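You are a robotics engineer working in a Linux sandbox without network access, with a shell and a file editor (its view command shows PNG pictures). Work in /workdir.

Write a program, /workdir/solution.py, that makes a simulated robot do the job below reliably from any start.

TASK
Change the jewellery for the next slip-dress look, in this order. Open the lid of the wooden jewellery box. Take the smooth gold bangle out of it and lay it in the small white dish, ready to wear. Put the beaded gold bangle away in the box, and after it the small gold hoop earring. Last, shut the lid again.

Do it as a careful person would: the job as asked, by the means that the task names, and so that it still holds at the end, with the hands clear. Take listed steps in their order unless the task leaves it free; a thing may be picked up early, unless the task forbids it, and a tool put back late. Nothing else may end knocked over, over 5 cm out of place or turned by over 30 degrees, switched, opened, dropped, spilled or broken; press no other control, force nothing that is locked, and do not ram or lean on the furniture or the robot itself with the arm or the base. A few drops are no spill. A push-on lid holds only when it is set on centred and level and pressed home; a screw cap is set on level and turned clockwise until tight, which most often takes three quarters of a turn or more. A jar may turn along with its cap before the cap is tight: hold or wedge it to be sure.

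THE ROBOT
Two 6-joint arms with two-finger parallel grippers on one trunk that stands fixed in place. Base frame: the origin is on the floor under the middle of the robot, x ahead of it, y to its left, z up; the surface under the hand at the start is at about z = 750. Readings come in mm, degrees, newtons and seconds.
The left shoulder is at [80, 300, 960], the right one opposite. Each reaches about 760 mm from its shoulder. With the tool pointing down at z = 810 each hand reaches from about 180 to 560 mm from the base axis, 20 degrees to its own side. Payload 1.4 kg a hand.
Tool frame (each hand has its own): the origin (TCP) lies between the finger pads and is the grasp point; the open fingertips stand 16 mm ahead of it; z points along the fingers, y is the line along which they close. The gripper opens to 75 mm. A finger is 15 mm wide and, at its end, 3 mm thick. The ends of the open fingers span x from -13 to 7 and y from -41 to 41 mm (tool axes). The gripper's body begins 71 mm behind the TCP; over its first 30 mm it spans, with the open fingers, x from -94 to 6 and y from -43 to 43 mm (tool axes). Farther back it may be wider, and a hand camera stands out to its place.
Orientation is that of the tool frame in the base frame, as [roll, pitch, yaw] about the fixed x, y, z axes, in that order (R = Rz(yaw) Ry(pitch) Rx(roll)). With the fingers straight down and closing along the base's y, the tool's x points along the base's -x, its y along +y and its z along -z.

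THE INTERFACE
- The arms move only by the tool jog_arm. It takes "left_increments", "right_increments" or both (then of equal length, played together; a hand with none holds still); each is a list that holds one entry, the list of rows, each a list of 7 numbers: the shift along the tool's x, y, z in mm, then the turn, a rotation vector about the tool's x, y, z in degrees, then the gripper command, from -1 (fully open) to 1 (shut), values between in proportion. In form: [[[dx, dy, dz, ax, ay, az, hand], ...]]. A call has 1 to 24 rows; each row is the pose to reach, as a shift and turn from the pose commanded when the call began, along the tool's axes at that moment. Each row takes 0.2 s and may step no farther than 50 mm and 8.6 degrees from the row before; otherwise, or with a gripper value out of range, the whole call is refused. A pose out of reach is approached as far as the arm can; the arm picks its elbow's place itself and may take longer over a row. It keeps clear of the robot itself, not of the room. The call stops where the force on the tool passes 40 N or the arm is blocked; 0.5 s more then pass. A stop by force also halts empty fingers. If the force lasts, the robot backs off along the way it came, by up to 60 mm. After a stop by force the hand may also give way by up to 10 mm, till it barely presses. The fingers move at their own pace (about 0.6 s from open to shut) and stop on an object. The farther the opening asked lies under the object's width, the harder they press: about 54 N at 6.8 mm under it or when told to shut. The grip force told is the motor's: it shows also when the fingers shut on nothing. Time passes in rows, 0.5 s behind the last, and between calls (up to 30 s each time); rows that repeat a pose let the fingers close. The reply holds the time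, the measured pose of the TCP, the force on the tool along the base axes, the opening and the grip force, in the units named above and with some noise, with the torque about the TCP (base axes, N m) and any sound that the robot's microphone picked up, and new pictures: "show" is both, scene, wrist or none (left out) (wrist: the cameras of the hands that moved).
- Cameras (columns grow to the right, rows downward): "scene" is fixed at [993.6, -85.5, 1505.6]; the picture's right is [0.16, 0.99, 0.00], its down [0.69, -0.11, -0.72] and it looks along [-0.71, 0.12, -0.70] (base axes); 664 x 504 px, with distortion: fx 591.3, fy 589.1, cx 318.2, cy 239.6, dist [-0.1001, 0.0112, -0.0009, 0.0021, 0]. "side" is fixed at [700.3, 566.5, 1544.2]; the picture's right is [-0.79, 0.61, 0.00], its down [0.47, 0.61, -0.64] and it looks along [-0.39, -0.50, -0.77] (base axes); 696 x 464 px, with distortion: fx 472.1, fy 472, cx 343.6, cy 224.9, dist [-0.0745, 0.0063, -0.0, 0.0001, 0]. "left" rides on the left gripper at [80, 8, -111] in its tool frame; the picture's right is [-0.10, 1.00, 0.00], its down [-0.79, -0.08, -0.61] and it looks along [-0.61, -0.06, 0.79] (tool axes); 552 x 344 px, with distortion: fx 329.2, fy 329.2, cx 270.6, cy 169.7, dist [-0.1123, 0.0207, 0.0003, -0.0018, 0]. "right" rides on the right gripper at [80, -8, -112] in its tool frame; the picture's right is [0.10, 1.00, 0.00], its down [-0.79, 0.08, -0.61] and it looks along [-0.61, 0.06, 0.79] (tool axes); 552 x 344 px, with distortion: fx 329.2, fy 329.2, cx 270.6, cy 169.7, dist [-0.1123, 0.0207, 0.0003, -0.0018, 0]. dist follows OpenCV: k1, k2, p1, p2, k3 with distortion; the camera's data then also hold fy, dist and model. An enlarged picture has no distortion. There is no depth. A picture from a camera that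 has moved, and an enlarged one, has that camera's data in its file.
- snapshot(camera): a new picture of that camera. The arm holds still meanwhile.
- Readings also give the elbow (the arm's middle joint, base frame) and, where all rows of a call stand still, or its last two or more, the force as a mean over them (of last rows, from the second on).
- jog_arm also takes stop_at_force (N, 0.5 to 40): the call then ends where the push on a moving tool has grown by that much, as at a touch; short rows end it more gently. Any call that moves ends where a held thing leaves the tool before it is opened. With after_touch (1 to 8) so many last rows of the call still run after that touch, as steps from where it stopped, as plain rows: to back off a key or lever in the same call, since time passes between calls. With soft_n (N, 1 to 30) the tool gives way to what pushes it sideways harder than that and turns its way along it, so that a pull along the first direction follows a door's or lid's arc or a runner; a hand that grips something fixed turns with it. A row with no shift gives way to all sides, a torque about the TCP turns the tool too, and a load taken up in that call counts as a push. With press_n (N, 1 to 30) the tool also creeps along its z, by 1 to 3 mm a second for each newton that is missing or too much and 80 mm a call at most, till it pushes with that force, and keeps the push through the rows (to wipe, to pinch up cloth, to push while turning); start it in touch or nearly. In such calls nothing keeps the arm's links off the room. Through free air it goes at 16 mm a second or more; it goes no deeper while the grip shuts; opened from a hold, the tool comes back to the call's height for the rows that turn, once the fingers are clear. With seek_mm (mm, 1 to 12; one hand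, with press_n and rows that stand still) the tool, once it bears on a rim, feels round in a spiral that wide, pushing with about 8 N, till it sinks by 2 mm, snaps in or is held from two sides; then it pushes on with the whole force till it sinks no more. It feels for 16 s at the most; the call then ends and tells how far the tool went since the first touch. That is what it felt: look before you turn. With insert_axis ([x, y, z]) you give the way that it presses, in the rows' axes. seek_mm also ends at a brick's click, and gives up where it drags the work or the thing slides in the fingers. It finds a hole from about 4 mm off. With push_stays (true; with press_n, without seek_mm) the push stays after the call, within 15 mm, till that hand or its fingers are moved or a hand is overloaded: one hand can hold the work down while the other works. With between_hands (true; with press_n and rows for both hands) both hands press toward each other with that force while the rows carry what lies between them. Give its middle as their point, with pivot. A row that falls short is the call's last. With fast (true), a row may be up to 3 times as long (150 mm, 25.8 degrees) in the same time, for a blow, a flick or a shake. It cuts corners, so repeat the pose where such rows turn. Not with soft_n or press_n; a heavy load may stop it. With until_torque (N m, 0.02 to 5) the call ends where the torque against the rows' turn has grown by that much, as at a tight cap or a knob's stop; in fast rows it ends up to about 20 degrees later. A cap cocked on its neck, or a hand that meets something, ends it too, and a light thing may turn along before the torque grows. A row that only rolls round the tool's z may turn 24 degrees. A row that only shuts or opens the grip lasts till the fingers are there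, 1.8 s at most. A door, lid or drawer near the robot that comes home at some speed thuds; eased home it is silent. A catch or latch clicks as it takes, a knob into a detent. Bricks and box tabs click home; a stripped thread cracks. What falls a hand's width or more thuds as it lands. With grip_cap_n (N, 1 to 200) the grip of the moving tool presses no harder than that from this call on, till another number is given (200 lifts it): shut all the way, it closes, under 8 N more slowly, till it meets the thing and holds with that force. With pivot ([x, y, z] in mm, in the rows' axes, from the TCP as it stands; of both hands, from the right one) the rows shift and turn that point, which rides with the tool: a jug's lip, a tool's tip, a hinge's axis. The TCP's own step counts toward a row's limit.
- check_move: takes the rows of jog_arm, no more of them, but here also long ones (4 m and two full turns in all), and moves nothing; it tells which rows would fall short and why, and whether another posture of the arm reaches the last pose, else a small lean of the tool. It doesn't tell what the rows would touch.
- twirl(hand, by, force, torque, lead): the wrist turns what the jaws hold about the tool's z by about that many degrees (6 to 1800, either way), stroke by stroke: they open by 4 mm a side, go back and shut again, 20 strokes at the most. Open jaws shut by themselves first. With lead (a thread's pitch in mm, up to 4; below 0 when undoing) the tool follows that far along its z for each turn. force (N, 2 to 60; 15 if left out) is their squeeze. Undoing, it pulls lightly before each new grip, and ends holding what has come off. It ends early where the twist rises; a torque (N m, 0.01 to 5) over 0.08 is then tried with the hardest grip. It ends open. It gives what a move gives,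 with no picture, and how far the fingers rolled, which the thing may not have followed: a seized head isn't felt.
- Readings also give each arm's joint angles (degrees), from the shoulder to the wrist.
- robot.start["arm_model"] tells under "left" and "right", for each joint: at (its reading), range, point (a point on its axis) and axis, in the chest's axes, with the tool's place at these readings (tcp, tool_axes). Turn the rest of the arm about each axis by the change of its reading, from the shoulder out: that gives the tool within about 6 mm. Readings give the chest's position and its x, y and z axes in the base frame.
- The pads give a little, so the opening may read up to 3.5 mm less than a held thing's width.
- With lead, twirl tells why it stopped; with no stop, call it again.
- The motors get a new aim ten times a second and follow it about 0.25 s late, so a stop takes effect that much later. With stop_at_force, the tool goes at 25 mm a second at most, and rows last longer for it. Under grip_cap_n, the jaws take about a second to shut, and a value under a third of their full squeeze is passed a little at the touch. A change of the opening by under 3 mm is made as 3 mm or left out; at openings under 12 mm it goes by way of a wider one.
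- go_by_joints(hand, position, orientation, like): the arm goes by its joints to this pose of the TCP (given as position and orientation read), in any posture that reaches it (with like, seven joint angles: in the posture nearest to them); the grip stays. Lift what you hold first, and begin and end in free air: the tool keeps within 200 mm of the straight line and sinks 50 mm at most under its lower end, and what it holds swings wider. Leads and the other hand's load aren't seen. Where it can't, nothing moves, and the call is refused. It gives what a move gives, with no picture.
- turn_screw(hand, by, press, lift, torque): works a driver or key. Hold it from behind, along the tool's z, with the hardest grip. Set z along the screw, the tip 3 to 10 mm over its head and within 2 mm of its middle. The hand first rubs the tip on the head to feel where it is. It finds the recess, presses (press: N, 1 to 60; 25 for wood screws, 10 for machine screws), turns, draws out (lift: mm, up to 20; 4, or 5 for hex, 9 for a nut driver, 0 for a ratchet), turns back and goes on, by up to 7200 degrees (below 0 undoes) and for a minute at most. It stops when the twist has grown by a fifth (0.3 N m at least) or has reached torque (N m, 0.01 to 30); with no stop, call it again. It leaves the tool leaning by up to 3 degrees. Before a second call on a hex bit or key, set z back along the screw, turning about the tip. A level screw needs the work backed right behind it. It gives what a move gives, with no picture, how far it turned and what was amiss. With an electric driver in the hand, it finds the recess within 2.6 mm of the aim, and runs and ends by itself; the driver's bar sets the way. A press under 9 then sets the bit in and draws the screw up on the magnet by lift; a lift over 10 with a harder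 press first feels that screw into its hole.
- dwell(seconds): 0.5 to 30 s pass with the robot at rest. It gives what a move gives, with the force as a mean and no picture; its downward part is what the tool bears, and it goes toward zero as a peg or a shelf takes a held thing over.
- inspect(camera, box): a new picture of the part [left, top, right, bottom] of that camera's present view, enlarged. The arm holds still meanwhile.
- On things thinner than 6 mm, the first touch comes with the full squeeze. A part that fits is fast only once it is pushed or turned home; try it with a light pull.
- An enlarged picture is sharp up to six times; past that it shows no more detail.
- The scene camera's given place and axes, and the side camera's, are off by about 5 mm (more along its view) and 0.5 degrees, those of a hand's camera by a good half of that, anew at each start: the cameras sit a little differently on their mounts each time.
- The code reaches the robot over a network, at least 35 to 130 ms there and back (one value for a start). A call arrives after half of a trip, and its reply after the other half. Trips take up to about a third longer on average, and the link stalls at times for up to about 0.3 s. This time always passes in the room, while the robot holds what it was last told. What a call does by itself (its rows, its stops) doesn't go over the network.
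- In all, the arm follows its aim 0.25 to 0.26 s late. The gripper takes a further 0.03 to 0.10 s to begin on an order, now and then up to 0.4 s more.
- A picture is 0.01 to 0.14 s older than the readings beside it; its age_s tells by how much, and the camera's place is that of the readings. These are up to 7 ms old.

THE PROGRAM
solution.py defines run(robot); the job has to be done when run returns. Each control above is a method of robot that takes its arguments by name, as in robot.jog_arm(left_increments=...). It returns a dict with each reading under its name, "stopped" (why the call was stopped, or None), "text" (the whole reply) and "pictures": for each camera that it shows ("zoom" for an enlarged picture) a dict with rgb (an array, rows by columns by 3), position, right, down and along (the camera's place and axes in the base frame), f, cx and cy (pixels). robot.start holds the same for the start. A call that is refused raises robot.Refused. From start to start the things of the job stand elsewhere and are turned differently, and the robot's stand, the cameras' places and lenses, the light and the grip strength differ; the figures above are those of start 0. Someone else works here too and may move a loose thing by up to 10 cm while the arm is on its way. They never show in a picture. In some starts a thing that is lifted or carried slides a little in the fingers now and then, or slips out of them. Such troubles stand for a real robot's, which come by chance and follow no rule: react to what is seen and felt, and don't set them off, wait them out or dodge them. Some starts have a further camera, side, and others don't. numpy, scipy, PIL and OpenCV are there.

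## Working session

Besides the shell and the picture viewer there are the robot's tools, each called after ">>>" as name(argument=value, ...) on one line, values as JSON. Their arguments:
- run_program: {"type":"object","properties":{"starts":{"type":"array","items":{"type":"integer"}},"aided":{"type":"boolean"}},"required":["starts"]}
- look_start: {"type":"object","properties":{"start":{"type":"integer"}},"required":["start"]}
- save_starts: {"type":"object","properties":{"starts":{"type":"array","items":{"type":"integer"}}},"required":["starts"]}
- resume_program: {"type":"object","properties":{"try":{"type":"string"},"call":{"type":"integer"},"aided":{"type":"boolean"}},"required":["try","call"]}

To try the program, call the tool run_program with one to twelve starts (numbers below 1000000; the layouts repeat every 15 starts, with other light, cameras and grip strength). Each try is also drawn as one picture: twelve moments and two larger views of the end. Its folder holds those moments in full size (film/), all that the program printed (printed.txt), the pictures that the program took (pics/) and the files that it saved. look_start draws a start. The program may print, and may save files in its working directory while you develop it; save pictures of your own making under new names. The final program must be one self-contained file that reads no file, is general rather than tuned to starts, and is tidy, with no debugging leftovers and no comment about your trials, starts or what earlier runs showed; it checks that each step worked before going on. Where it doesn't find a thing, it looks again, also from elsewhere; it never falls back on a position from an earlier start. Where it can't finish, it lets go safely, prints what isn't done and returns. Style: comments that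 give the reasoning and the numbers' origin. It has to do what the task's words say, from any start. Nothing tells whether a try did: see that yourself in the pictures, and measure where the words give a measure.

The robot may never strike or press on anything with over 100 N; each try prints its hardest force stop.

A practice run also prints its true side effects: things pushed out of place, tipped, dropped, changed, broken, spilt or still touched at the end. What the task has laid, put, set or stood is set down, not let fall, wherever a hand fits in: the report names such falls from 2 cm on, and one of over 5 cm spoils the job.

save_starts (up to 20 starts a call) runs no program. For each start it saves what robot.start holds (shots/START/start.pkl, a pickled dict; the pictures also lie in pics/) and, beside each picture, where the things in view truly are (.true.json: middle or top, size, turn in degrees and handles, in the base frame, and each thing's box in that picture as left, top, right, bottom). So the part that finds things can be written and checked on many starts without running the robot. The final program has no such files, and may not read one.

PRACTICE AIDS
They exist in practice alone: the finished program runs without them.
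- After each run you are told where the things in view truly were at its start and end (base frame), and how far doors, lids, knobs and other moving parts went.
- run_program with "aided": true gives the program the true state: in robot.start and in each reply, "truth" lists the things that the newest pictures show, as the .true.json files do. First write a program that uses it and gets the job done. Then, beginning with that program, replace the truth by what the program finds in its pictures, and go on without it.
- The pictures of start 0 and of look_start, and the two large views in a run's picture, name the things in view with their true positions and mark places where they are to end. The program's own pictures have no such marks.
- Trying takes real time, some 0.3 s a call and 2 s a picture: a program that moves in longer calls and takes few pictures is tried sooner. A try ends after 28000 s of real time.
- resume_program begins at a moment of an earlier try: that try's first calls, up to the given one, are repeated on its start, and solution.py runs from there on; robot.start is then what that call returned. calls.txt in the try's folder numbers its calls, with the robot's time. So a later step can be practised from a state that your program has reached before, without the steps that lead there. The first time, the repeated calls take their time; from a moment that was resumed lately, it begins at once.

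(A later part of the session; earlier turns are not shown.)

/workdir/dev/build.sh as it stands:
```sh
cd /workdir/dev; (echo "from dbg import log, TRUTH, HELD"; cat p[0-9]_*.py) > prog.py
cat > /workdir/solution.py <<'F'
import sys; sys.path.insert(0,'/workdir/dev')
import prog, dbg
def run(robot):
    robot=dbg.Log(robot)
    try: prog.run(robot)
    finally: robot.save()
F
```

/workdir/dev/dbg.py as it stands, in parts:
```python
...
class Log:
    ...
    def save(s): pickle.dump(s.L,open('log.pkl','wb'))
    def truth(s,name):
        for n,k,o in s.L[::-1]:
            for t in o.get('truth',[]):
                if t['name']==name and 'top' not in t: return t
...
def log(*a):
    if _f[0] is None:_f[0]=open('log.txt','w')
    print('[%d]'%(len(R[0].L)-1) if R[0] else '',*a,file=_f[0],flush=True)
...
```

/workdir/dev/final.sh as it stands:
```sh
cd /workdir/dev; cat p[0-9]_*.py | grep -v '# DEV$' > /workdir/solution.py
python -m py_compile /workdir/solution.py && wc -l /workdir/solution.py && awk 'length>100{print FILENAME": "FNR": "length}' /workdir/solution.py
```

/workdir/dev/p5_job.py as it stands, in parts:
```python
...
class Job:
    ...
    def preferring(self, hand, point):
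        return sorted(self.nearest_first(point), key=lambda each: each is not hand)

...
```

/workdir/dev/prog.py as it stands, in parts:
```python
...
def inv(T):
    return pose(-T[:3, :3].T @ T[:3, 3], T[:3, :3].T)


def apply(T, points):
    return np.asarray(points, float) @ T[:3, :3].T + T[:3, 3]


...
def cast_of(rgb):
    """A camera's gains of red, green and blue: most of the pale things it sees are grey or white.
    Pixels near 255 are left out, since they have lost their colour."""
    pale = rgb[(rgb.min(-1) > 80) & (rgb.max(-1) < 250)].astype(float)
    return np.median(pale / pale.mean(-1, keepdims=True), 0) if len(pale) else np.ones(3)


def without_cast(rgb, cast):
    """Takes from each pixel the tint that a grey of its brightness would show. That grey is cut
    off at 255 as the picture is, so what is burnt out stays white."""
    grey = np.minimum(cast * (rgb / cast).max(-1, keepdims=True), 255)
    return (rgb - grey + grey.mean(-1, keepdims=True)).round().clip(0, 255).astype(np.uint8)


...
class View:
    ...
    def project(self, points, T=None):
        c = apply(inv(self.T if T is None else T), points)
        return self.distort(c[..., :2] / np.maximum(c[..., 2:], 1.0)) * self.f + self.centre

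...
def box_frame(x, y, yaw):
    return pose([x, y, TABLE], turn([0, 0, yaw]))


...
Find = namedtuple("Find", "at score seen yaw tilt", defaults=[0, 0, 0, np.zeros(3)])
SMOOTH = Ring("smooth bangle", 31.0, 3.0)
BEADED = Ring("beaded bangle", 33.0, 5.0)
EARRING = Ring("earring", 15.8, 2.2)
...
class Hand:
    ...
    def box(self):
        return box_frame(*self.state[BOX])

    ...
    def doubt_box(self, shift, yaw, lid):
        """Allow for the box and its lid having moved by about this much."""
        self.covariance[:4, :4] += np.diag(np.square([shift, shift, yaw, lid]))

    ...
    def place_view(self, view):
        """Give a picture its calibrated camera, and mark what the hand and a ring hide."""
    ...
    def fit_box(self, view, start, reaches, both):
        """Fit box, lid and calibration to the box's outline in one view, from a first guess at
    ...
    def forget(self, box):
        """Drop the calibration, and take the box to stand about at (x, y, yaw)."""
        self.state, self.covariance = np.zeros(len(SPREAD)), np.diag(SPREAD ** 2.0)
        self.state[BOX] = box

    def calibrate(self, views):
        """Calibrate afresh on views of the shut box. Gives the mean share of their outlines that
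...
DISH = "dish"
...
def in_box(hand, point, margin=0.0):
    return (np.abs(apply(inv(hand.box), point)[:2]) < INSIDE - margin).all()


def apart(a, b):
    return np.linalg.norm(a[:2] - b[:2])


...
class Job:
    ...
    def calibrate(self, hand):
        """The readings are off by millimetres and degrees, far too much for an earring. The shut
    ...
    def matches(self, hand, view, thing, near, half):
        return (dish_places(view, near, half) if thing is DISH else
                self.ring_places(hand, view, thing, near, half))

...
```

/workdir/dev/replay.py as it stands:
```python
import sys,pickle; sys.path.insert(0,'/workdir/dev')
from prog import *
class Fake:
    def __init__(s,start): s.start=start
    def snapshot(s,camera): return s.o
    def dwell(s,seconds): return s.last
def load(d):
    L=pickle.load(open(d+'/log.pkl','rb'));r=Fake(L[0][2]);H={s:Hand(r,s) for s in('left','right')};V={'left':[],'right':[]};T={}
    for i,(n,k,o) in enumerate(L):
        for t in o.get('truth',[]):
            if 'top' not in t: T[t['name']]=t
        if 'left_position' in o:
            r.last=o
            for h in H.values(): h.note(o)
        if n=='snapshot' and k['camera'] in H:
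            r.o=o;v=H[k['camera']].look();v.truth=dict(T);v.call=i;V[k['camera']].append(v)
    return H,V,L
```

View /tmp/m.png

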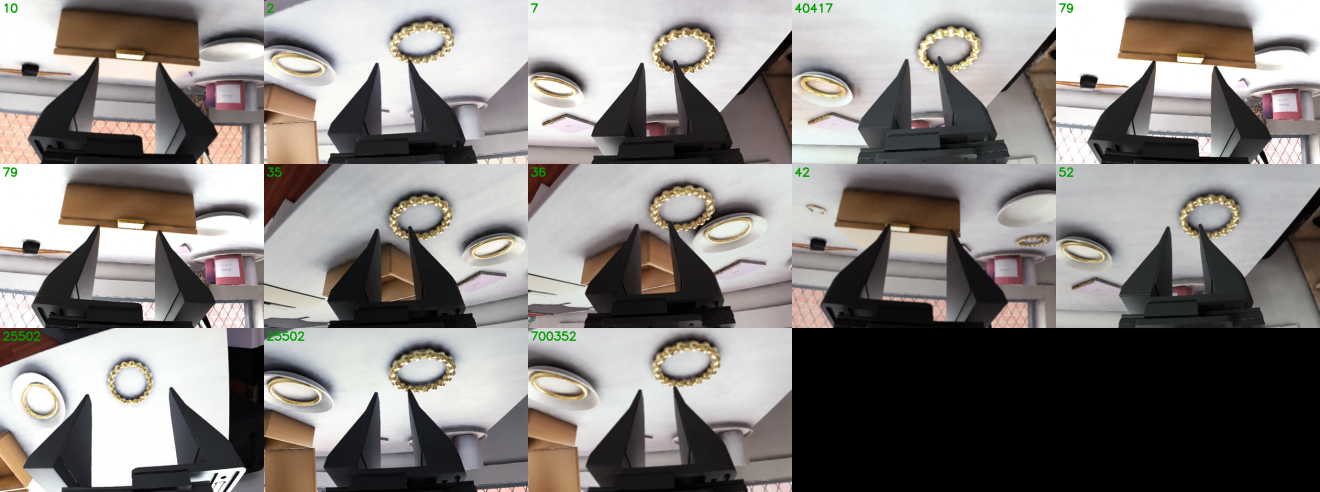

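```bash
cd /workdir/dev && cat > t_cam.py <<'E'
import glob,cv2,numpy as np,os,sys
seen={};R=[]
for d in sorted(glob.glob('/workdir/runs/*_start*'))+sorted(glob.glob('/workdir/shots/*')):
    n=d.split('start')[-1] if 'runs' in d else os.path.basename(d)
    if n in seen or not n.isdigit(): continue
    seen[n]=1
    if len(sys.argv)>1 and int(n)<int(sys.argv[1]): continue
    for cam in('left','right'):
        a=cv2.imread(f'{d}/pics/000_{cam}.png')[...,::-1].astype(np.float32);g=a.mean(-1)
        s=cv2.GaussianBlur(g,(0,0),2);flat=(np.hypot(*np.gradient(s))<.7)&(s>90)&(s<245)
        hp=g-cv2.GaussianBlur(g,(0,0),1.5);c=a[...,1]-a[...,2];hc=c-cv2.GaussianBlur(c,(0,0),1.5)
        g1=np.hypot(*np.gradient(cv2.GaussianBlur(g,(0,0),.5)));g2=np.hypot(*np.gradient(cv2.GaussianBlur(g,(0,0),2.5)))
        m=(g2>np.percentile(g2,99));sharp=np.percentile(g1[m]/g2[m],90)
        p=a[(a.min(-1)>80)&(a.max(-1)<250)];k=np.median(p/p.mean(-1,keepdims=True),0)
        R.append((n+cam[0],hp[flat].std() if flat.any() else 0,hc[flat].std() if flat.any() else 0,sharp,np.percentile(g,75),100*(a.min(-1)>250).mean(),100*(k[0]-k[2])))
v=np.array([r[1:] for r in R])
for i,name in enumerate(['grain','colour grain','sharp','bright','burnt','cast']):
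    o=np.argsort(v[:,i]);print(name,np.percentile(v[:,i],[0,5,50,95,100]).round(1),'low',[R[j][0] for j in o[:4]],'high',[R[j][0] for j in o[::-1][:4]])
E
python t_cam.py; cat t_cal.py | head -30; cat mkrings.py | head -40; ls /workdir/runs | tail -50 | tr '\n' ' '
```

```text
grain [0.7 0.8 2.  4.2 5.6] low ['28504l', '51013l', '61511l', '44l'] high ['42003r', '60003r', '54008r', '718r']
colour grain [0.5 0.5 0.8 1.3 1.5] low ['700032l', '40l', '700528l', '24l'] high ['42003r', '700320r', '307r', '2033l']
sharp [2.2 2.3 2.9 3.5 3.7] low ['61511l', '52502r', '700128l', '700128r'] high ['54008r', '58514r', '0r', '700368l']
bright [158.  188.5 220.5 250.4 255. ] low ['700096l', '700576r', '49512r', '18l'] high ['34508l', '700224l', '79r', '9001r']
burnt [ 0.   0.   0.  16.2 53.5] low ['700608r', '0r', '2l', '700608l'] high ['700224l', '79r', '9001r', '34508l']
cast [-24.6 -10.5  -2.1   8.1  21.5] low ['45000r', '700576l', '6l', '39011l'] high ['48004l', '26r', '700352r', '700608r']
import sys,glob,os,time; sys.path.insert(0,'/workdir/dev')
from replay import *
import prog; prog.log=lambda *a:None
np.set_printoptions(precision=1,suppress=True,linewidth=250,legacy='1.25')
part=int(sys.argv[1]);rng=np.random.default_rng(part+int(sys.argv[2]))
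for f in sorted(glob.glob('/tmp/cal/*.pkl'))[::-1][part::2]:
    st,s,views,c=pickle.load(open(f,'rb'));views=views[:6];R=[];t0=time.time()
    for d in (np.zeros(3),rng.normal(0,[14,14,2])):
        h=Hand(Fake(st),s);h.state[BOX]=np.r_[c[:2],0]+d;sh=h.calibrate(views)
        if not R: qs=[h.joints_for(tool_at(apply(h.box,p),attitude(0,20),TIP),h.q0)[0] for p in([0,0,6],[0,(s=='left')*560-280,0])]
        R.append((sh,h.tries,np.array([(inv(h.box)@h.true_pose(q,h.state))[:3,3] for q in qs]),h.state[:2]-c[:2]))
    e=R[1][2]-R[0][2]
    print(os.path.basename(f)[:-4],'%.2f %d %.2f %d'%(R[0][:2]+R[1][:2]),'%.1f %.1f'%(np.linalg.norm(e[0]),abs(e[1,2])),R[0][3],d,'%.0fs'%(time.time()-t0),flush=True)
# collects calibrated hand views in which a ring lies free, with its true place in that arm's frame
import sys; sys.path.insert(0,'/workdir/dev')
from replay import *
import glob,os
N={'plain bangle':SMOOTH,'beaded bangle':BEADED,'hoop earring':EARRING}
os.makedirs('/tmp/rings',exist_ok=True)
for d in sorted(sum([glob.glob('/workdir/runs/'+a+'*') for a in sys.argv[1:]],[])):
    out='/tmp/rings/'+os.path.basename(d)+'.pkl'
    if os.path.exists(out) or not os.path.exists(d+'/log.pkl'): continue
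    H,V,L=load(d);D=[]
    for side,h in H.items():
        vs=V[side]
        if len(vs)<6: continue
        b=vs[0].truth['jewellery box'];h.state[BOX]=b['centre'][:2]+[0];h.find_mount(vs[:6])
        for v in vs[:6]: h.see_box(h.place_view(v))
        M=h.box@inv(box_frame(*b['centre'][:2],b['yaw']));a=h.state[2]-b['yaw']
        for v in vs[6:]:
            if v.opening<14: continue
            t=v.truth;b=t['jewellery box'];h.state[:4]=np.r_[apply(M,b['centre'])[:2],b['yaw']+a,t['jewellery box lid']['now']];h.place_view(v)
            now={x['name'] for x in L[v.call][2]['truth']}
            for n,ring in N.items():
                if n not in now: continue
                c=apply(M,t[n]['centre'])
                if np.linalg.norm(c-v.T[:3,3])<380 and np.isfinite(read_at(v,v.hidden.astype(float),c+SPOKES*ring.radius)).mean()>.5:
                    D.append(dict(run=os.path.basename(d),view=v,ring=ring.name,c=c,tilt=t[n]['tilt'],truth=t[n],inbox=in_box(h,c),M=M))
    pickle.dump(D,open(out,'wb'));print(d,len(D),flush=True)
036_start21014 036_start22500 036_start24001 036_start25502 036_start27003 036_start28504 037_start25502 040_start25502 040_start700208 040_start700224 040_start700304 040_start700352 040_start700400 040_start700464 041_start700224 041_start700384 041_start700592 041_start700624 042_start700096 042_start700224 042_start700480 042_start700592 043_start700112 043_start700288 043_start700352 043_start700496 043_start700544 043_start700592 044_start30005 044_start31506 044_start33007 044_start34508 044_start36009 044_start37510 044_start39011 044_start40502 044_start42003 044_start43514 045_start45000 045_start46501 045_start48004 045_start49512 045_start51013 045_start52502 045_start54008 045_start55507 045_start57010 045_start58514 045_start60003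 045_start61511 
```

```bash
cd /workdir/dev && ls /tmp/rings | wc -l; ls /tmp/cal | wc -l; ls /tmp/cal | tail -3; cat > t_stress.py <<'E'
import sys,glob,os,time,copy; sys.path.insert(0,'/workdir/dev')
from replay import *
import prog; prog.log=lambda *a:None
from multiprocessing import Pool
rng=np.random.default_rng(0)
def u8(a): return np.clip(a,0,255).astype(np.uint8)
def tint(k):
    def f(a):
        b=a*np.array([1+k/2,1,1-k/2]);w=np.clip((a.min(-1,keepdims=True)-245.)/10,0,1);return u8(b*(1-w)+a*w)
    return f
DEG={'raw':None,'wb':lambda a:a,'pink':tint(.28),'blue':tint(-.28),'blur':lambda a:cv2.GaussianBlur(a,(0,0),1.0),
 'grain':lambda a:u8(a+rng.normal(0,5,a.shape[:2]+(1,))+rng.normal(0,1.5,a.shape)),'dark':lambda a:u8(a*.6),'bright':lambda a:u8(a*1.22)}
def degrade(raw,first,name):
    f=DEG[name];return raw if f is None else without_cast(f(raw),cast_of(f(first)))
def one(d):
    L=pickle.load(open(d+'/log.pkl','rb'));H,V,_=load(d);out=[]
    N={'plain bangle':SMOOTH,'beaded bangle':BEADED,'hoop earring':EARRING,'trinket dish':DISH}
    job=Job(Fake(L[0][2]))
    for side,h in H.items():
        vs=V[side];first=L[0][2]['pictures'][side]['rgb'];raws=[L[v.call][2]['pictures'][side]['rgb'] for v in vs]
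        b0=vs[0].truth['jewellery box']
        for name in DEG:
            for v,r in zip(vs,raws): v.rgb=degrade(r,first,name)
            h.mount_shift=np.zeros(3);h.forget(b0['centre'][:2]+[0]);sh=h.calibrate(vs[:6])
            out.append((d,side,name,'cal',sh,0));M=h.box@inv(box_frame(*b0['centre'][:2],b0['yaw']));a=h.state[2]-b0['yaw'];S,C=h.state.copy(),h.covariance.copy()
            for v in vs[6:]:
                t=v.truth;b=t['jewellery box'];h.state=S.copy();h.covariance=C.copy();h.state[:4]=np.r_[apply(M,b['centre'])[:2],b['yaw']+a,t['jewellery box lid']['now']];h.place_view(v)
                if v.opening<70: continue
                if np.linalg.norm(v.project(apply(h.box,[10,0,55]))-[270,147])<25:
                    h.doubt_box(2,1,5);s,x,_=h.fit_box(v,h.state[:4],(9,6,4,3,3),1);out.append((d,side,name,'lid',s,np.nan if x is None else abs(x[3]-h.lid)))
                for n,thing in N.items():
                    if n not in t: continue
                    c=apply(M,t[n]['centre'])
                    if np.linalg.norm(v.project(c)-[270,112])<30 and np.linalg.norm(c-v.T[:3,3])<390 and not(in_box(h,c) and h.lid<90):
                        job.known={DISH:Find(apply(M,t['trinket dish']['centre']))}
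                        g=next(job.matches(h,v,thing,c+[6,-5,0],60),None)
                        out.append((d,side,name,n,np.nan if g is None else g.score,np.nan if g is None else apart(g.at,c)))
    return out
if __name__=='__main__':
    D=[d for d in sorted(glob.glob('/workdir/runs/04[0-3]_*')) if os.path.exists(d+'/log.pkl')];D=list({d.split('start')[-1]:d for d in D}.values())
    O=sum(Pool(2).map(one,D,1),[]);pickle.dump(O,open('/tmp/stress.pkl','wb'))
    for kind in('cal','lid','trinket dish','plain bangle','beaded bangle','hoop earring'):
        print(kind)
        for name in DEG:
            r=[o for o in O if o[2:4]==(name,kind)];a=np.array([o[4:] for o in r],float)
            print('  %-6s n %d missed %d score min %.2f p10 %.2f med %.2f err med %.1f max %.1f'%(name,len(a),np.isnan(a[:,1]).sum(),np.nanmin(a[:,0]),np.nanpercentile(a[:,0],10),np.nanmedian(a[:,0]),np.nanmedian(a[:,1]),np.nanmax(a[:,1])),sorted({o[0].split('start')[-1]+o[1][0] for o in r if np.isnan(o[5]) or kind=='cal' and o[4]<.75}))
E
OMP_NUM_THREADS=1 python t_stress.py > /tmp/stress.txt 2>&1; cat /tmp/stress.txt
```

```text
33
120
032_start83_right.pkl
034_start2401_left.pkl
034_start2401_right.pkl
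Still running in the background as job /tmp/bash_jobs.1000/de0875b4f76b (pid 11394).
```

```bash
cat /tmp/stress.txt
```

```text
cal
  raw    n 32 missed 0 score min 0.82 p10 0.91 med 0.93 err med 0.0 max 0.0 []
  wb     n 32 missed 0 score min 0.81 p10 0.90 med 0.93 err med 0.0 max 0.0 []
  pink   n 32 missed 0 score min 0.83 p10 0.88 med 0.93 err med 0.0 max 0.0 []
  blue   n 32 missed 0 score min 0.67 p10 0.83 med 0.91 err med 0.0 max 0.0 ['700224l', '700352r']
  blur   n 32 missed 0 score min 0.81 p10 0.88 med 0.92 err med 0.0 max 0.0 []
  grain  n 32 missed 0 score min 0.80 p10 0.89 med 0.92 err med 0.0 max 0.0 []
  dark   n 32 missed 0 score min 0.73 p10 0.86 med 0.90 err med 0.0 max 0.0 ['700224l']
  bright n 32 missed 0 score min 0.19 p10 0.84 med 0.90 err med 0.0 max 0.0 ['700224l', '700288l']
lid
  raw    n 82 missed 0 score min 0.68 p10 0.81 med 0.91 err med 0.7 max 2.6 []
  wb     n 82 missed 0 score min 0.67 p10 0.83 med 0.91 err med 0.6 max 2.3 []
  pink   n 82 missed 0 score min 0.60 p10 0.80 med 0.90 err med 0.6 max 1.7 []
  blue   n 82 missed 0 score min 0.38 p10 0.77 med 0.90 err med 0.6 max 3.6 []
  blur   n 82 missed 0 score min 0.70 p10 0.85 med 0.92 err med 0.6 max 2.4 []
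  grain  n 82 missed 0 score min 0.65 p10 0.81 med 0.89 err med 0.5 max 3.2 []
  dark   n 82 missed 0 score min 0.67 p10 0.80 med 0.90 err med 0.6 max 3.3 []
  bright n 81 missed 0 score min 0.66 p10 0.79 med 0.90 err med 0.6 max 2.0 []
trinket dish
  raw    n 36 missed 1 score min 0.67 p10 0.74 med 0.84 err med 2.3 max 5.4 ['700224l']
  wb     n 36 missed 1 score min 0.68 p10 0.78 med 0.84 err med 2.3 max 4.8 ['700224l']
  pink   n 36 missed 1 score min 0.68 p10 0.73 med 0.82 err med 2.5 max 5.3 ['700224l']
  blue   n 36 missed 3 score min 0.63 p10 0.73 med 0.83 err med 2.8 max 6.4 ['700400l', '700496l']
  blur   n 36 missed 1 score min 0.70 p10 0.75 med 0.81 err med 2.4 max 5.7 ['700224l']
  grain  n 36 missed 3 score min 0.58 p10 0.64 med 0.84 err med 2.0 max 4.9 ['700224l']
  dark   n 36 missed 3 score min 0.56 p10 0.63 med 0.84 err med 2.9 max 5.8 ['700224l']
  bright n 36 missed 3 score min 0.63 p10 0.71 med 0.81 err med 3.5 max 18.8 ['700224l', '700464l']
plain bangle
  raw    n 49 missed 0 score min 0.68 p10 0.71 med 0.77 err med 2.0 max 5.5 []
  wb     n 49 missed 0 score min 0.69 p10 0.73 med 0.79 err med 2.0 max 5.4 []
  pink   n 49 missed 0 score min 0.67 p10 0.71 med 0.77 err med 2.0 max 5.5 []
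  blue   n 49 missed 0 score min 0.56 p10 0.67 med 0.78 err med 2.2 max 5.5 []
  blur   n 49 missed 0 score min 0.64 p10 0.70 med 0.77 err med 2.1 max 6.1 []
  grain  n 49 missed 0 score min 0.68 p10 0.73 med 0.79 err med 2.0 max 5.5 []
  dark   n 49 missed 0 score min 0.56 p10 0.62 med 0.69 err med 2.0 max 5.8 []
  bright n 48 missed 0 score min 0.55 p10 0.71 med 0.79 err med 2.4 max 23.1 []
beaded bangle
  raw    n 48 missed 0 score min 0.66 p10 0.74 med 0.84 err med 2.6 max 12.0 []
  wb     n 48 missed 0 score min 0.69 p10 0.76 med 0.84 err med 2.8 max 11.0 []
  pink   n 49 missed 0 score min 0.65 p10 0.73 med 0.81 err med 3.1 max 7.5 []
  blue   n 48 missed 0 score min 0.71 p10 0.77 med 0.86 err med 3.6 max 11.2 []
  blur   n 48 missed 0 score min 0.68 p10 0.74 med 0.84 err med 3.1 max 13.5 []
  grain  n 48 missed 0 score min 0.69 p10 0.75 med 0.84 err med 3.3 max 7.8 []
  dark   n 48 missed 0 score min 0.57 p10 0.65 med 0.76 err med 3.0 max 10.9 []
  bright n 48 missed 0 score min 0.73 p10 0.78 med 0.84 err med 5.3 max 24.6 []
hoop earring
  raw    n 62 missed 0 score min 0.55 p10 0.59 med 0.67 err med 1.7 max 10.0 []
  wb     n 62 missed 0 score min 0.53 p10 0.62 med 0.68 err med 1.7 max 10.0 []
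  pink   n 62 missed 0 score min 0.54 p10 0.58 med 0.65 err med 1.7 max 9.4 []
  blue   n 62 missed 0 score min 0.39 p10 0.49 med 0.67 err med 1.7 max 10.0 []
  blur   n 62 missed 0 score min 0.47 p10 0.55 med 0.64 err med 1.7 max 9.4 []
  grain  n 62 missed 0 score min 0.53 p10 0.61 med 0.67 err med 1.7 max 9.4 []
  dark   n 62 missed 0 score min 0.44 p10 0.52 med 0.58 err med 1.7 max 10.0 []
  bright n 61 missed 0 score min 0.55 p10 0.64 med 0.70 err med 2.1 max 10.9 []
```

```bash
cd /workdir/dev && grep -n -A24 "def find(self" p5_job.py
```

```text
335:    def find(self, thing, hand=None):
336-        """Gives the hand that has seen the thing from close by, and its view. The hand that is
337-        named looks if it can, else the nearer one."""
338-        for failed, guess in enumerate(self.guesses(thing)):
339-            for _ in range(3):
340-                hands = self.preferring(hand, guess)
341-                guess = np.r_[guess[:2], self.rest_height(hands[0], thing, guess)]
342-                for seer in hands:
343-                    view = self.close_view(seer, thing, guess, failed)
344-                    if view:
345-                        break
346-                find = view and next(self.matches(seer, view, thing, guess, 150), None)
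347-                if not find:
348-                    break
349-                self.known[thing] = find
350-                if apart(find.at, guess) < 35:
351-                    return seer, view
352-                guess = find.at
353-        raise Trouble("the %s is nowhere to be seen" % (thing if thing is DISH else thing.name))
354-
355-    # --- choosing a grip
356-
357-    def goal(self, hand, ring):
358-        """Where the ring's middle is to be when the fingers open."""
359-        if ring is SMOOTH:  # 5 mm over the dish's sloping bottom, which the outer finger clears
```

```bash
cd /workdir/dev && python - <<'E'
def sub(p,old,new):
    s=open(p).read();assert s.count(old)==1,(p,old,s.count(old));open(p,'w').write(s.replace(old,new))
sub('p5_job.py','''        named looks if it can, else the nearer one."""
        for failed, guess in enumerate(self.guesses(thing)):
            for _ in range(3):
                hands = self.preferring(hand, guess)
''','''        named looks if it can, else the nearer one. Should every guess fail, the other hand has a
        turn: its camera may cope better with the light."""
        guesses = ((order, guess) for order in (1, -1) for guess in self.guesses(thing))
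        for failed, (order, guess) in enumerate(guesses):
            for _ in range(3):
                hands = self.preferring(hand, guess)[::order]
''')
E
grep -n -A3 "def nearest_first\|def preferring" p5_job.py
sh build.sh
cat > /workdir/solution.py <<'F'
import sys; sys.path.insert(0,'/workdir/dev')
import prog, dbg
real_view, real_places = prog.take_view, prog.dish_places
def take_view(robot, camera):
    v = real_view(robot, camera); v.cam = camera; return v
prog.take_view = take_view
prog.dish_places = lambda view, *a: iter(()) if view.cam == 'left' else real_places(view, *a)
def run(robot):
    robot=dbg.Log(robot)
    try: prog.run(robot)
    finally: robot.save()
F
```

```text
94:    def nearest_first(self, point):
95-        return sorted(self.hands, key=lambda hand: apart(hand.points[0], point))
96-
97:    def preferring(self, hand, point):
98-        return sorted(self.nearest_first(point), key=lambda each: each is not hand)
99-
100-    def see_box(self, hand, view, lids=()):
```

>>> run_program(starts=[48004,45000], aided=true)

```text
start 48004: the program ran to its end; ended at 381 s after 241 calls; force stops 0; side effects: none; picture: runs/046_start48004/film.png
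truly, at the start (base frame, mm): jewellery box lid middle [479.0, -60.0, 804.0], turned to -0.0 degrees (shut 0.0, open 105.0); trinket dish top [484.0, 102.0, 754.0], turned 93.0 degrees; beaded bangle middle [451.0, 235.0, 755.0], turned -16.0 degrees; hoop earring middle [375.0, -238.0, 752.0], turned -23.0 degrees; notebook cover middle [440.0, -423.0, 757.0], turned to 0.0 degrees (shut 178.0, open 0.0); green pen middle [463.0, -514.0, 763.0], turned -1.0 degrees; trinket dish middle [484.0, 102.0, 759.0], turned 93.0 degrees; ribbon marker middle [305.0, -496.0, 733.0]; jewellery box middle [480.0, -60.0, 775.0], turned 0.0 degrees; open notebook middle [440.0, -575.0, 755.0], turned 0.0 degrees; scented candle middle [718.0, 297.0, 806.0], turned -40.0 degrees; soft leather tie belt middle [757.0, -362.0, 768.0], its own corners [[744.0, -378.0, 779.0], [769.0, -347.0, 776.0], [762.0, -343.0, 754.0], [737.0, -373.0, 754.0]], 8% lying open; scented candle middle [762.0, 392.0, 806.0], turned 0.0 degrees; round tray middle [775.0, 338.0, 757.0], turned 0.0 degrees; spiral notepad middle [713.0, 84.0, 754.0], turned -55.0 degrees; scented candle middle [815.0, 318.0, 800.0], turned -75.0 degrees
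truly, at the end (base frame, mm): jewellery box lid middle [481.0, -58.0, 804.0], turned to -0.0 degrees (shut 0.0, open 105.0); plain bangle middle [477.0, 103.0, 759.0], turned 23.0 degrees; trinket dish top [481.0, 104.0, 754.0], turned 91.0 degrees; beaded bangle middle [475.0, -36.0, 761.0], turned -31.0 degrees; jewellery box top [482.0, -58.0, 756.0], turned 2.0 degrees; hoop earring middle [473.0, -101.0, 758.0], turned -20.0 degrees; notebook cover middle [440.0, -423.0, 757.0], turned to 0.0 degrees (shut 178.0, open 0.0); ribbon marker middle [305.0, -496.0, 733.0]; green pen middle [463.0, -514.0, 763.0], turned -1.0 degrees; trinket dish middle [481.0, 104.0, 759.0], turned 91.0 degrees; jewellery box middle [482.0, -58.0, 775.0], turned 2.0 degrees; open notebook middle [440.0, -575.0, 755.0], turned 0.0 degrees; scented candle middle [718.0, 297.0, 806.0], turned -40.0 degrees; soft leather tie belt middle [757.0, -362.0, 768.0], its own corners [[744.0, -378.0, 779.0], [769.0, -347.0, 776.0], [762.0, -343.0, 754.0], [737.0, -373.0, 754.0]], 8% lying open; scented candle middle [762.0, 392.0, 806.0], turned 0.0 degrees
truly, parts that move: jewellery box lid turns from 0 (shut) to 105 (open) degrees: -0 at the start, -0 to 105 on the way, -0 at the end; notebook cover turns from 178 (shut) to 0 (open) degrees: 0 at the start, 0 to 0 on the way, 0 at the end

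start 45000: the program ran to its end; ended at 380 s after 237 calls; force stops 0; side effects: none; picture: runs/046_start45000/film.png
truly, at the start (base frame, mm): jewellery box lid middle [479.0, -60.0, 804.0], turned to -0.0 degrees (shut 0.0, open 105.0); trinket dish top [350.0, 90.0, 754.0], turned -174.0 degrees; beaded bangle middle [414.0, 343.0, 755.0], turned -42.0 degrees; hoop earring middle [511.0, -277.0, 752.0], turned -162.0 degrees; notebook cover middle [440.0, -423.0, 757.0], turned to 0.0 degrees (shut 178.0, open 0.0); trinket dish middle [350.0, 90.0, 759.0], turned -174.0 degrees; green pen middle [463.0, -514.0, 763.0], turned -1.0 degrees; ribbon marker middle [305.0, -496.0, 733.0]; jewellery box middle [480.0, -60.0, 775.0], turned 0.0 degrees; open notebook middle [440.0, -575.0, 755.0], turned 0.0 degrees; scented candle middle [718.0, 297.0, 806.0], turned -40.0 degrees; soft leather tie belt middle [757.0, -362.0, 768.0], its own corners [[744.0, -378.0, 779.0], [769.0, -347.0, 776.0], [762.0, -343.0, 754.0], [737.0, -373.0, 754.0]], 8% lying open; scented candle middle [762.0, 392.0, 806.0], turned 0.0 degrees; round tray middle [775.0, 338.0, 757.0], turned 0.0 degrees; spiral notepad middle [713.0, 84.0, 754.0], turned -55.0 degrees; scented candle middle [815.0, 318.0, 800.0], turned -75.0 degrees
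truly, at the end (base frame, mm): jewellery box lid middle [479.0, -60.0, 804.0], turned to -0.0 degrees (shut 0.0, open 105.0); plain bangle middle [347.0, 90.0, 759.0], turned 34.0 degrees; trinket dish top [349.0, 92.0, 754.0], turned -173.0 degrees; beaded bangle middle [471.0, -38.0, 761.0], turned -57.0 degrees; jewellery box top [480.0, -60.0, 756.0], turned 2.0 degrees; hoop earring middle [472.0, -102.0, 758.0], turned -80.0 degrees; notebook cover middle [440.0, -423.0, 757.0], turned to 0.0 degrees (shut 178.0, open 0.0); trinket dish middle [349.0, 92.0, 759.0], turned -173.0 degrees; ribbon marker middle [305.0, -496.0, 733.0]; green pen middle [463.0, -514.0, 763.0], turned -1.0 degrees; jewellery box middle [480.0, -60.0, 775.0], turned 2.0 degrees; open notebook middle [440.0, -575.0, 755.0], turned 0.0 degrees; scented candle middle [718.0, 297.0, 806.0], turned -40.0 degrees; scented candle middle [762.0, 392.0, 806.0], turned 0.0 degrees
truly, parts that move: jewellery box lid turns from 0 (shut) to 105 (open) degrees: -0 at the start, -0 to 105 on the way, -0 at the end; notebook cover turns from 178 (shut) to 0 (open) degrees: 0 at the start, 0 to 0 on the way, 0 at the end
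```

```bash
cd /workdir && sh dev/final.sh && cp solution.py dev/old/solution_v6.py && diff dev/old/solution_v5.py solution.py; grep -n "^import\|^from" solution.py
```

```text
1620 /workdir/solution.py
101a102,121
> def cast_of(rgb):
>     """A camera's gains of red, green and blue: most of the pale things it sees are grey or white.
>     Pixels near 255 are left out, since they have lost their colour."""
>     pale = rgb[(rgb.min(-1) > 80) & (rgb.max(-1) < 250)].astype(float)
>     return np.median(pale / pale.mean(-1, keepdims=True), 0) if len(pale) else np.ones(3)
> 
> 
> def without_cast(rgb, cast):
>     """Takes from each pixel the tint that a grey of its brightness would show. That grey is cut
>     off at 255 as the picture is, so what is burnt out stays white."""
>     grey = np.minimum(cast * (rgb / cast).max(-1, keepdims=True), 255)
>     return (rgb - grey + grey.mean(-1, keepdims=True)).round().clip(0, 255).astype(np.uint8)
> 
> 
> def take_view(robot, camera):
>     """A new picture. The cast is judged on the camera's first one, which is mostly bare table."""
>     return View(robot.snapshot(camera=camera)["pictures"][camera],
>                 cast_of(robot.start["pictures"][camera]["rgb"]))
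> 
> 
105,106c125,126
<     def __init__(self, picture):
<         self.rgb = picture["rgb"]
---
>     def __init__(self, picture, cast=np.ones(3)):
>         self.rgb = without_cast(picture["rgb"], cast)
808c828
<         view = View(self.robot.snapshot(camera=self.side)["pictures"][self.side])
---
>         view = take_view(self.robot, self.side)
1034c1054
<             yield View(self.robot.snapshot(camera=name)["pictures"][name])
---
>             yield take_view(self.robot, name)
1251,1252c1271,1274
<         named looks if it can, else the nearer one."""
<         for failed, guess in enumerate(self.guesses(thing)):
---
>         named looks if it can, else the nearer one. Should every guess fail, the other hand has a
>         turn: its camera may cope better with the light."""
>         guesses = ((order, guess) for order in (1, -1) for guess in self.guesses(thing))
>         for failed, (order, guess) in enumerate(guesses):
1254c1276
<                 hands = self.preferring(hand, guess)
---
>                 hands = self.preferring(hand, guess)[::order]
10:from collections import namedtuple
11:from itertools import product
13:import cv2
14:import numpy as np
15:from scipy.linalg import block_diag
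16:from scipy.ndimage import gaussian_filter1d, map_coordinates, uniform_filter1d
17:from scipy.optimize import minimize
18:from scipy.spatial.transform import Rotation
```

>>> run_program(starts=[48004,700576,700224], aided=false)

```text
start 48004: the program ran to its end; ended at 263 s after 165 calls; force stops 0; side effects: none; picture: runs/047_start48004/film.png
truly, at the start (base frame, mm): jewellery box lid middle [479.0, -60.0, 804.0], turned to -0.0 degrees (shut 0.0, open 105.0); trinket dish top [484.0, 102.0, 754.0], turned 93.0 degrees; beaded bangle middle [451.0, 235.0, 755.0], turned -16.0 degrees; hoop earring middle [375.0, -238.0, 752.0], turned -23.0 degrees; notebook cover middle [440.0, -423.0, 757.0], turned to 0.0 degrees (shut 178.0, open 0.0); green pen middle [463.0, -514.0, 763.0], turned -1.0 degrees; trinket dish middle [484.0, 102.0, 759.0], turned 93.0 degrees; ribbon marker middle [305.0, -496.0, 733.0]; jewellery box middle [480.0, -60.0, 775.0], turned 0.0 degrees; open notebook middle [440.0, -575.0, 755.0], turned 0.0 degrees; scented candle middle [718.0, 297.0, 806.0], turned -40.0 degrees; soft leather tie belt middle [757.0, -362.0, 768.0], its own corners [[744.0, -378.0, 779.0], [769.0, -347.0, 776.0], [762.0, -343.0, 754.0], [737.0, -373.0, 754.0]], 8% lying open; scented candle middle [762.0, 392.0, 806.0], turned 0.0 degrees; round tray middle [775.0, 338.0, 757.0], turned 0.0 degrees; spiral notepad middle [713.0, 84.0, 754.0], turned -55.0 degrees; scented candle middle [815.0, 318.0, 800.0], turned -75.0 degrees
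truly, at the end (base frame, mm): jewellery box lid middle [485.0, -60.0, 804.0], turned to -0.0 degrees (shut 0.0, open 105.0); plain bangle middle [481.0, 104.0, 759.0], turned -26.0 degrees; trinket dish top [484.0, 102.0, 754.0], turned 93.0 degrees; beaded bangle middle [480.0, -37.0, 761.0], turned -24.0 degrees; jewellery box top [486.0, -60.0, 756.0], turned 3.0 degrees; hoop earring middle [479.0, -101.0, 758.0], turned -32.0 degrees; notebook cover middle [440.0, -423.0, 757.0], turned to 0.0 degrees (shut 178.0, open 0.0); ribbon marker middle [305.0, -496.0, 733.0]; green pen middle [463.0, -514.0, 763.0], turned -1.0 degrees; trinket dish middle [484.0, 102.0, 759.0], turned 93.0 degrees; jewellery box middle [486.0, -60.0, 775.0], turned 3.0 degrees; open notebook middle [440.0, -575.0, 755.0], turned 0.0 degrees; scented candle middle [718.0, 297.0, 806.0], turned -40.0 degrees; soft leather tie belt middle [757.0, -362.0, 768.0], its own corners [[744.0, -378.0, 779.0], [769.0, -347.0, 776.0], [762.0, -343.0, 754.0], [737.0, -373.0, 754.0]], 8% lying open
truly, parts that move: jewellery box lid turns from 0 (shut) to 105 (open) degrees: -0 at the start, -0 to 105 on the way, -0 at the end; notebook cover turns from 178 (shut) to 0 (open) degrees: 0 at the start, 0 to 0 on the way, 0 at the end

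start 700576: the program ran to its end; ended at 300 s after 179 calls; force stops 0; side effects: none; picture: runs/047_start700576/film.png
truly, at the start (base frame, mm): jewellery box lid middle [479.0, -60.0, 804.0], turned to -0.0 degrees (shut 0.0, open 105.0); trinket dish top [393.0, 125.0, 754.0], turned 92.0 degrees; beaded bangle middle [519.0, 329.0, 755.0], turned -58.0 degrees; hoop earring middle [446.0, -227.0, 752.0], turned 173.0 degrees; notebook cover middle [440.0, -423.0, 757.0], turned to 0.0 degrees (shut 178.0, open 0.0); trinket dish middle [393.0, 125.0, 759.0], turned 92.0 degrees; green pen middle [463.0, -514.0, 763.0], turned -1.0 degrees; jewellery box middle [480.0, -60.0, 775.0], turned 0.0 degrees; open notebook middle [440.0, -575.0, 755.0], turned 0.0 degrees; scented candle middle [718.0, 297.0, 806.0], turned -40.0 degrees; soft leather tie belt middle [757.0, -362.0, 768.0], its own corners [[744.0, -378.0, 779.0], [769.0, -347.0, 776.0], [762.0, -343.0, 754.0], [737.0, -373.0, 754.0]], 8% lying open; scented candle middle [762.0, 392.0, 806.0], turned 0.0 degrees; round tray middle [775.0, 338.0, 757.0], turned 0.0 degrees; spiral notepad middle [713.0, 84.0, 754.0], turned -55.0 degrees; scented candle middle [815.0, 318.0, 800.0], turned -75.0 degrees
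truly, at the end (base frame, mm): jewellery box lid middle [481.0, -58.0, 804.0], turned to -0.0 degrees (shut 0.0, open 105.0); plain bangle middle [391.0, 129.0, 759.0], turned -48.0 degrees; trinket dish top [393.0, 125.0, 754.0], turned 92.0 degrees; beaded bangle middle [477.0, -34.0, 761.0], turned -76.0 degrees; jewellery box top [482.0, -58.0, 756.0], turned 1.0 degrees; hoop earring middle [477.0, -95.0, 758.0], turned -111.0 degrees; notebook cover middle [440.0, -423.0, 757.0], turned to 0.0 degrees (shut 178.0, open 0.0); trinket dish middle [393.0, 125.0, 759.0], turned 92.0 degrees; ribbon marker middle [305.0, -496.0, 733.0]; green pen middle [463.0, -514.0, 763.0], turned -1.0 degrees; jewellery box middle [482.0, -58.0, 775.0], turned 1.0 degrees; open notebook middle [440.0, -575.0, 755.0], turned 0.0 degrees; scented candle middle [718.0, 297.0, 806.0], turned -40.0 degrees; soft leather tie belt middle [757.0, -362.0, 768.0], its own corners [[744.0, -378.0, 779.0], [769.0, -347.0, 776.0], [762.0, -343.0, 754.0], [737.0, -373.0, 754.0]], 8% lying open
truly, parts that move: jewellery box lid turns from 0 (shut) to 105 (open) degrees: -0 at the start, -0 to 105 on the way, -0 at the end; notebook cover turns from 178 (shut) to 0 (open) degrees: 0 at the start, 0 to 0 on the way, 0 at the end

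start 700224: the program ran to its end; ended at 347 s after 206 calls; force stops 0; side effects: none; picture: runs/047_start700224/film.png
truly, at the start (base frame, mm): jewellery box lid middle [479.0, -60.0, 804.0], turned to -0.0 degrees (shut 0.0, open 105.0); trinket dish top [396.0, 135.0, 754.0], turned -134.0 degrees; beaded bangle middle [446.0, 346.0, 755.0], turned 146.0 degrees; hoop earring middle [499.0, -218.0, 752.0], turned 155.0 degrees; notebook cover middle [440.0, -423.0, 757.0], turned to 0.0 degrees (shut 178.0, open 0.0); trinket dish middle [396.0, 135.0, 759.0], turned -134.0 degrees; green pen middle [463.0, -514.0, 763.0], turned -1.0 degrees; ribbon marker middle [305.0, -496.0, 733.0]; jewellery box middle [480.0, -60.0, 775.0], turned 0.0 degrees; open notebook middle [440.0, -575.0, 755.0], turned 0.0 degrees; scented candle middle [718.0, 297.0, 806.0], turned -40.0 degrees; soft leather tie belt middle [757.0, -362.0, 768.0], its own corners [[744.0, -378.0, 779.0], [769.0, -347.0, 776.0], [762.0, -343.0, 754.0], [737.0, -373.0, 754.0]], 8% lying open; scented candle middle [762.0, 392.0, 806.0], turned 0.0 degrees; round tray middle [775.0, 338.0, 757.0], turned 0.0 degrees; spiral notepad middle [713.0, 84.0, 754.0], turned -55.0 degrees; scented candle middle [815.0, 318.0, 800.0], turned -75.0 degrees
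truly, at the end (base frame, mm): jewellery box lid middle [479.0, -60.0, 804.0], turned to -0.0 degrees (shut 0.0, open 105.0); plain bangle middle [395.0, 136.0, 758.0], turned -21.0 degrees; trinket dish top [397.0, 135.0, 754.0], turned -134.0 degrees; beaded bangle middle [476.0, -40.0, 761.0], turned 130.0 degrees; jewellery box top [480.0, -60.0, 756.0], turned 3.0 degrees; hoop earring middle [474.0, -104.0, 758.0], turned -112.0 degrees; notebook cover middle [440.0, -423.0, 757.0], turned to 0.0 degrees (shut 178.0, open 0.0); trinket dish middle [397.0, 135.0, 759.0], turned -134.0 degrees; ribbon marker middle [305.0, -496.0, 733.0]; green pen middle [463.0, -514.0, 763.0], turned -1.0 degrees; jewellery box middle [480.0, -60.0, 775.0], turned 3.0 degrees; open notebook middle [440.0, -575.0, 755.0], turned 0.0 degrees; scented candle middle [718.0, 297.0, 806.0], turned -40.0 degrees; scented candle middle [762.0, 392.0, 806.0], turned 0.0 degrees
truly, parts that move: jewellery box lid turns from 0 (shut) to 105 (open) degrees: -0 at the start, -0 to 105 on the way, -0 at the end; notebook cover turns from 178 (shut) to 0 (open) degrees: 0 at the start, 0 to 0 on the way, 0 at the end
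Trying again: the box isn't seen where it was
```

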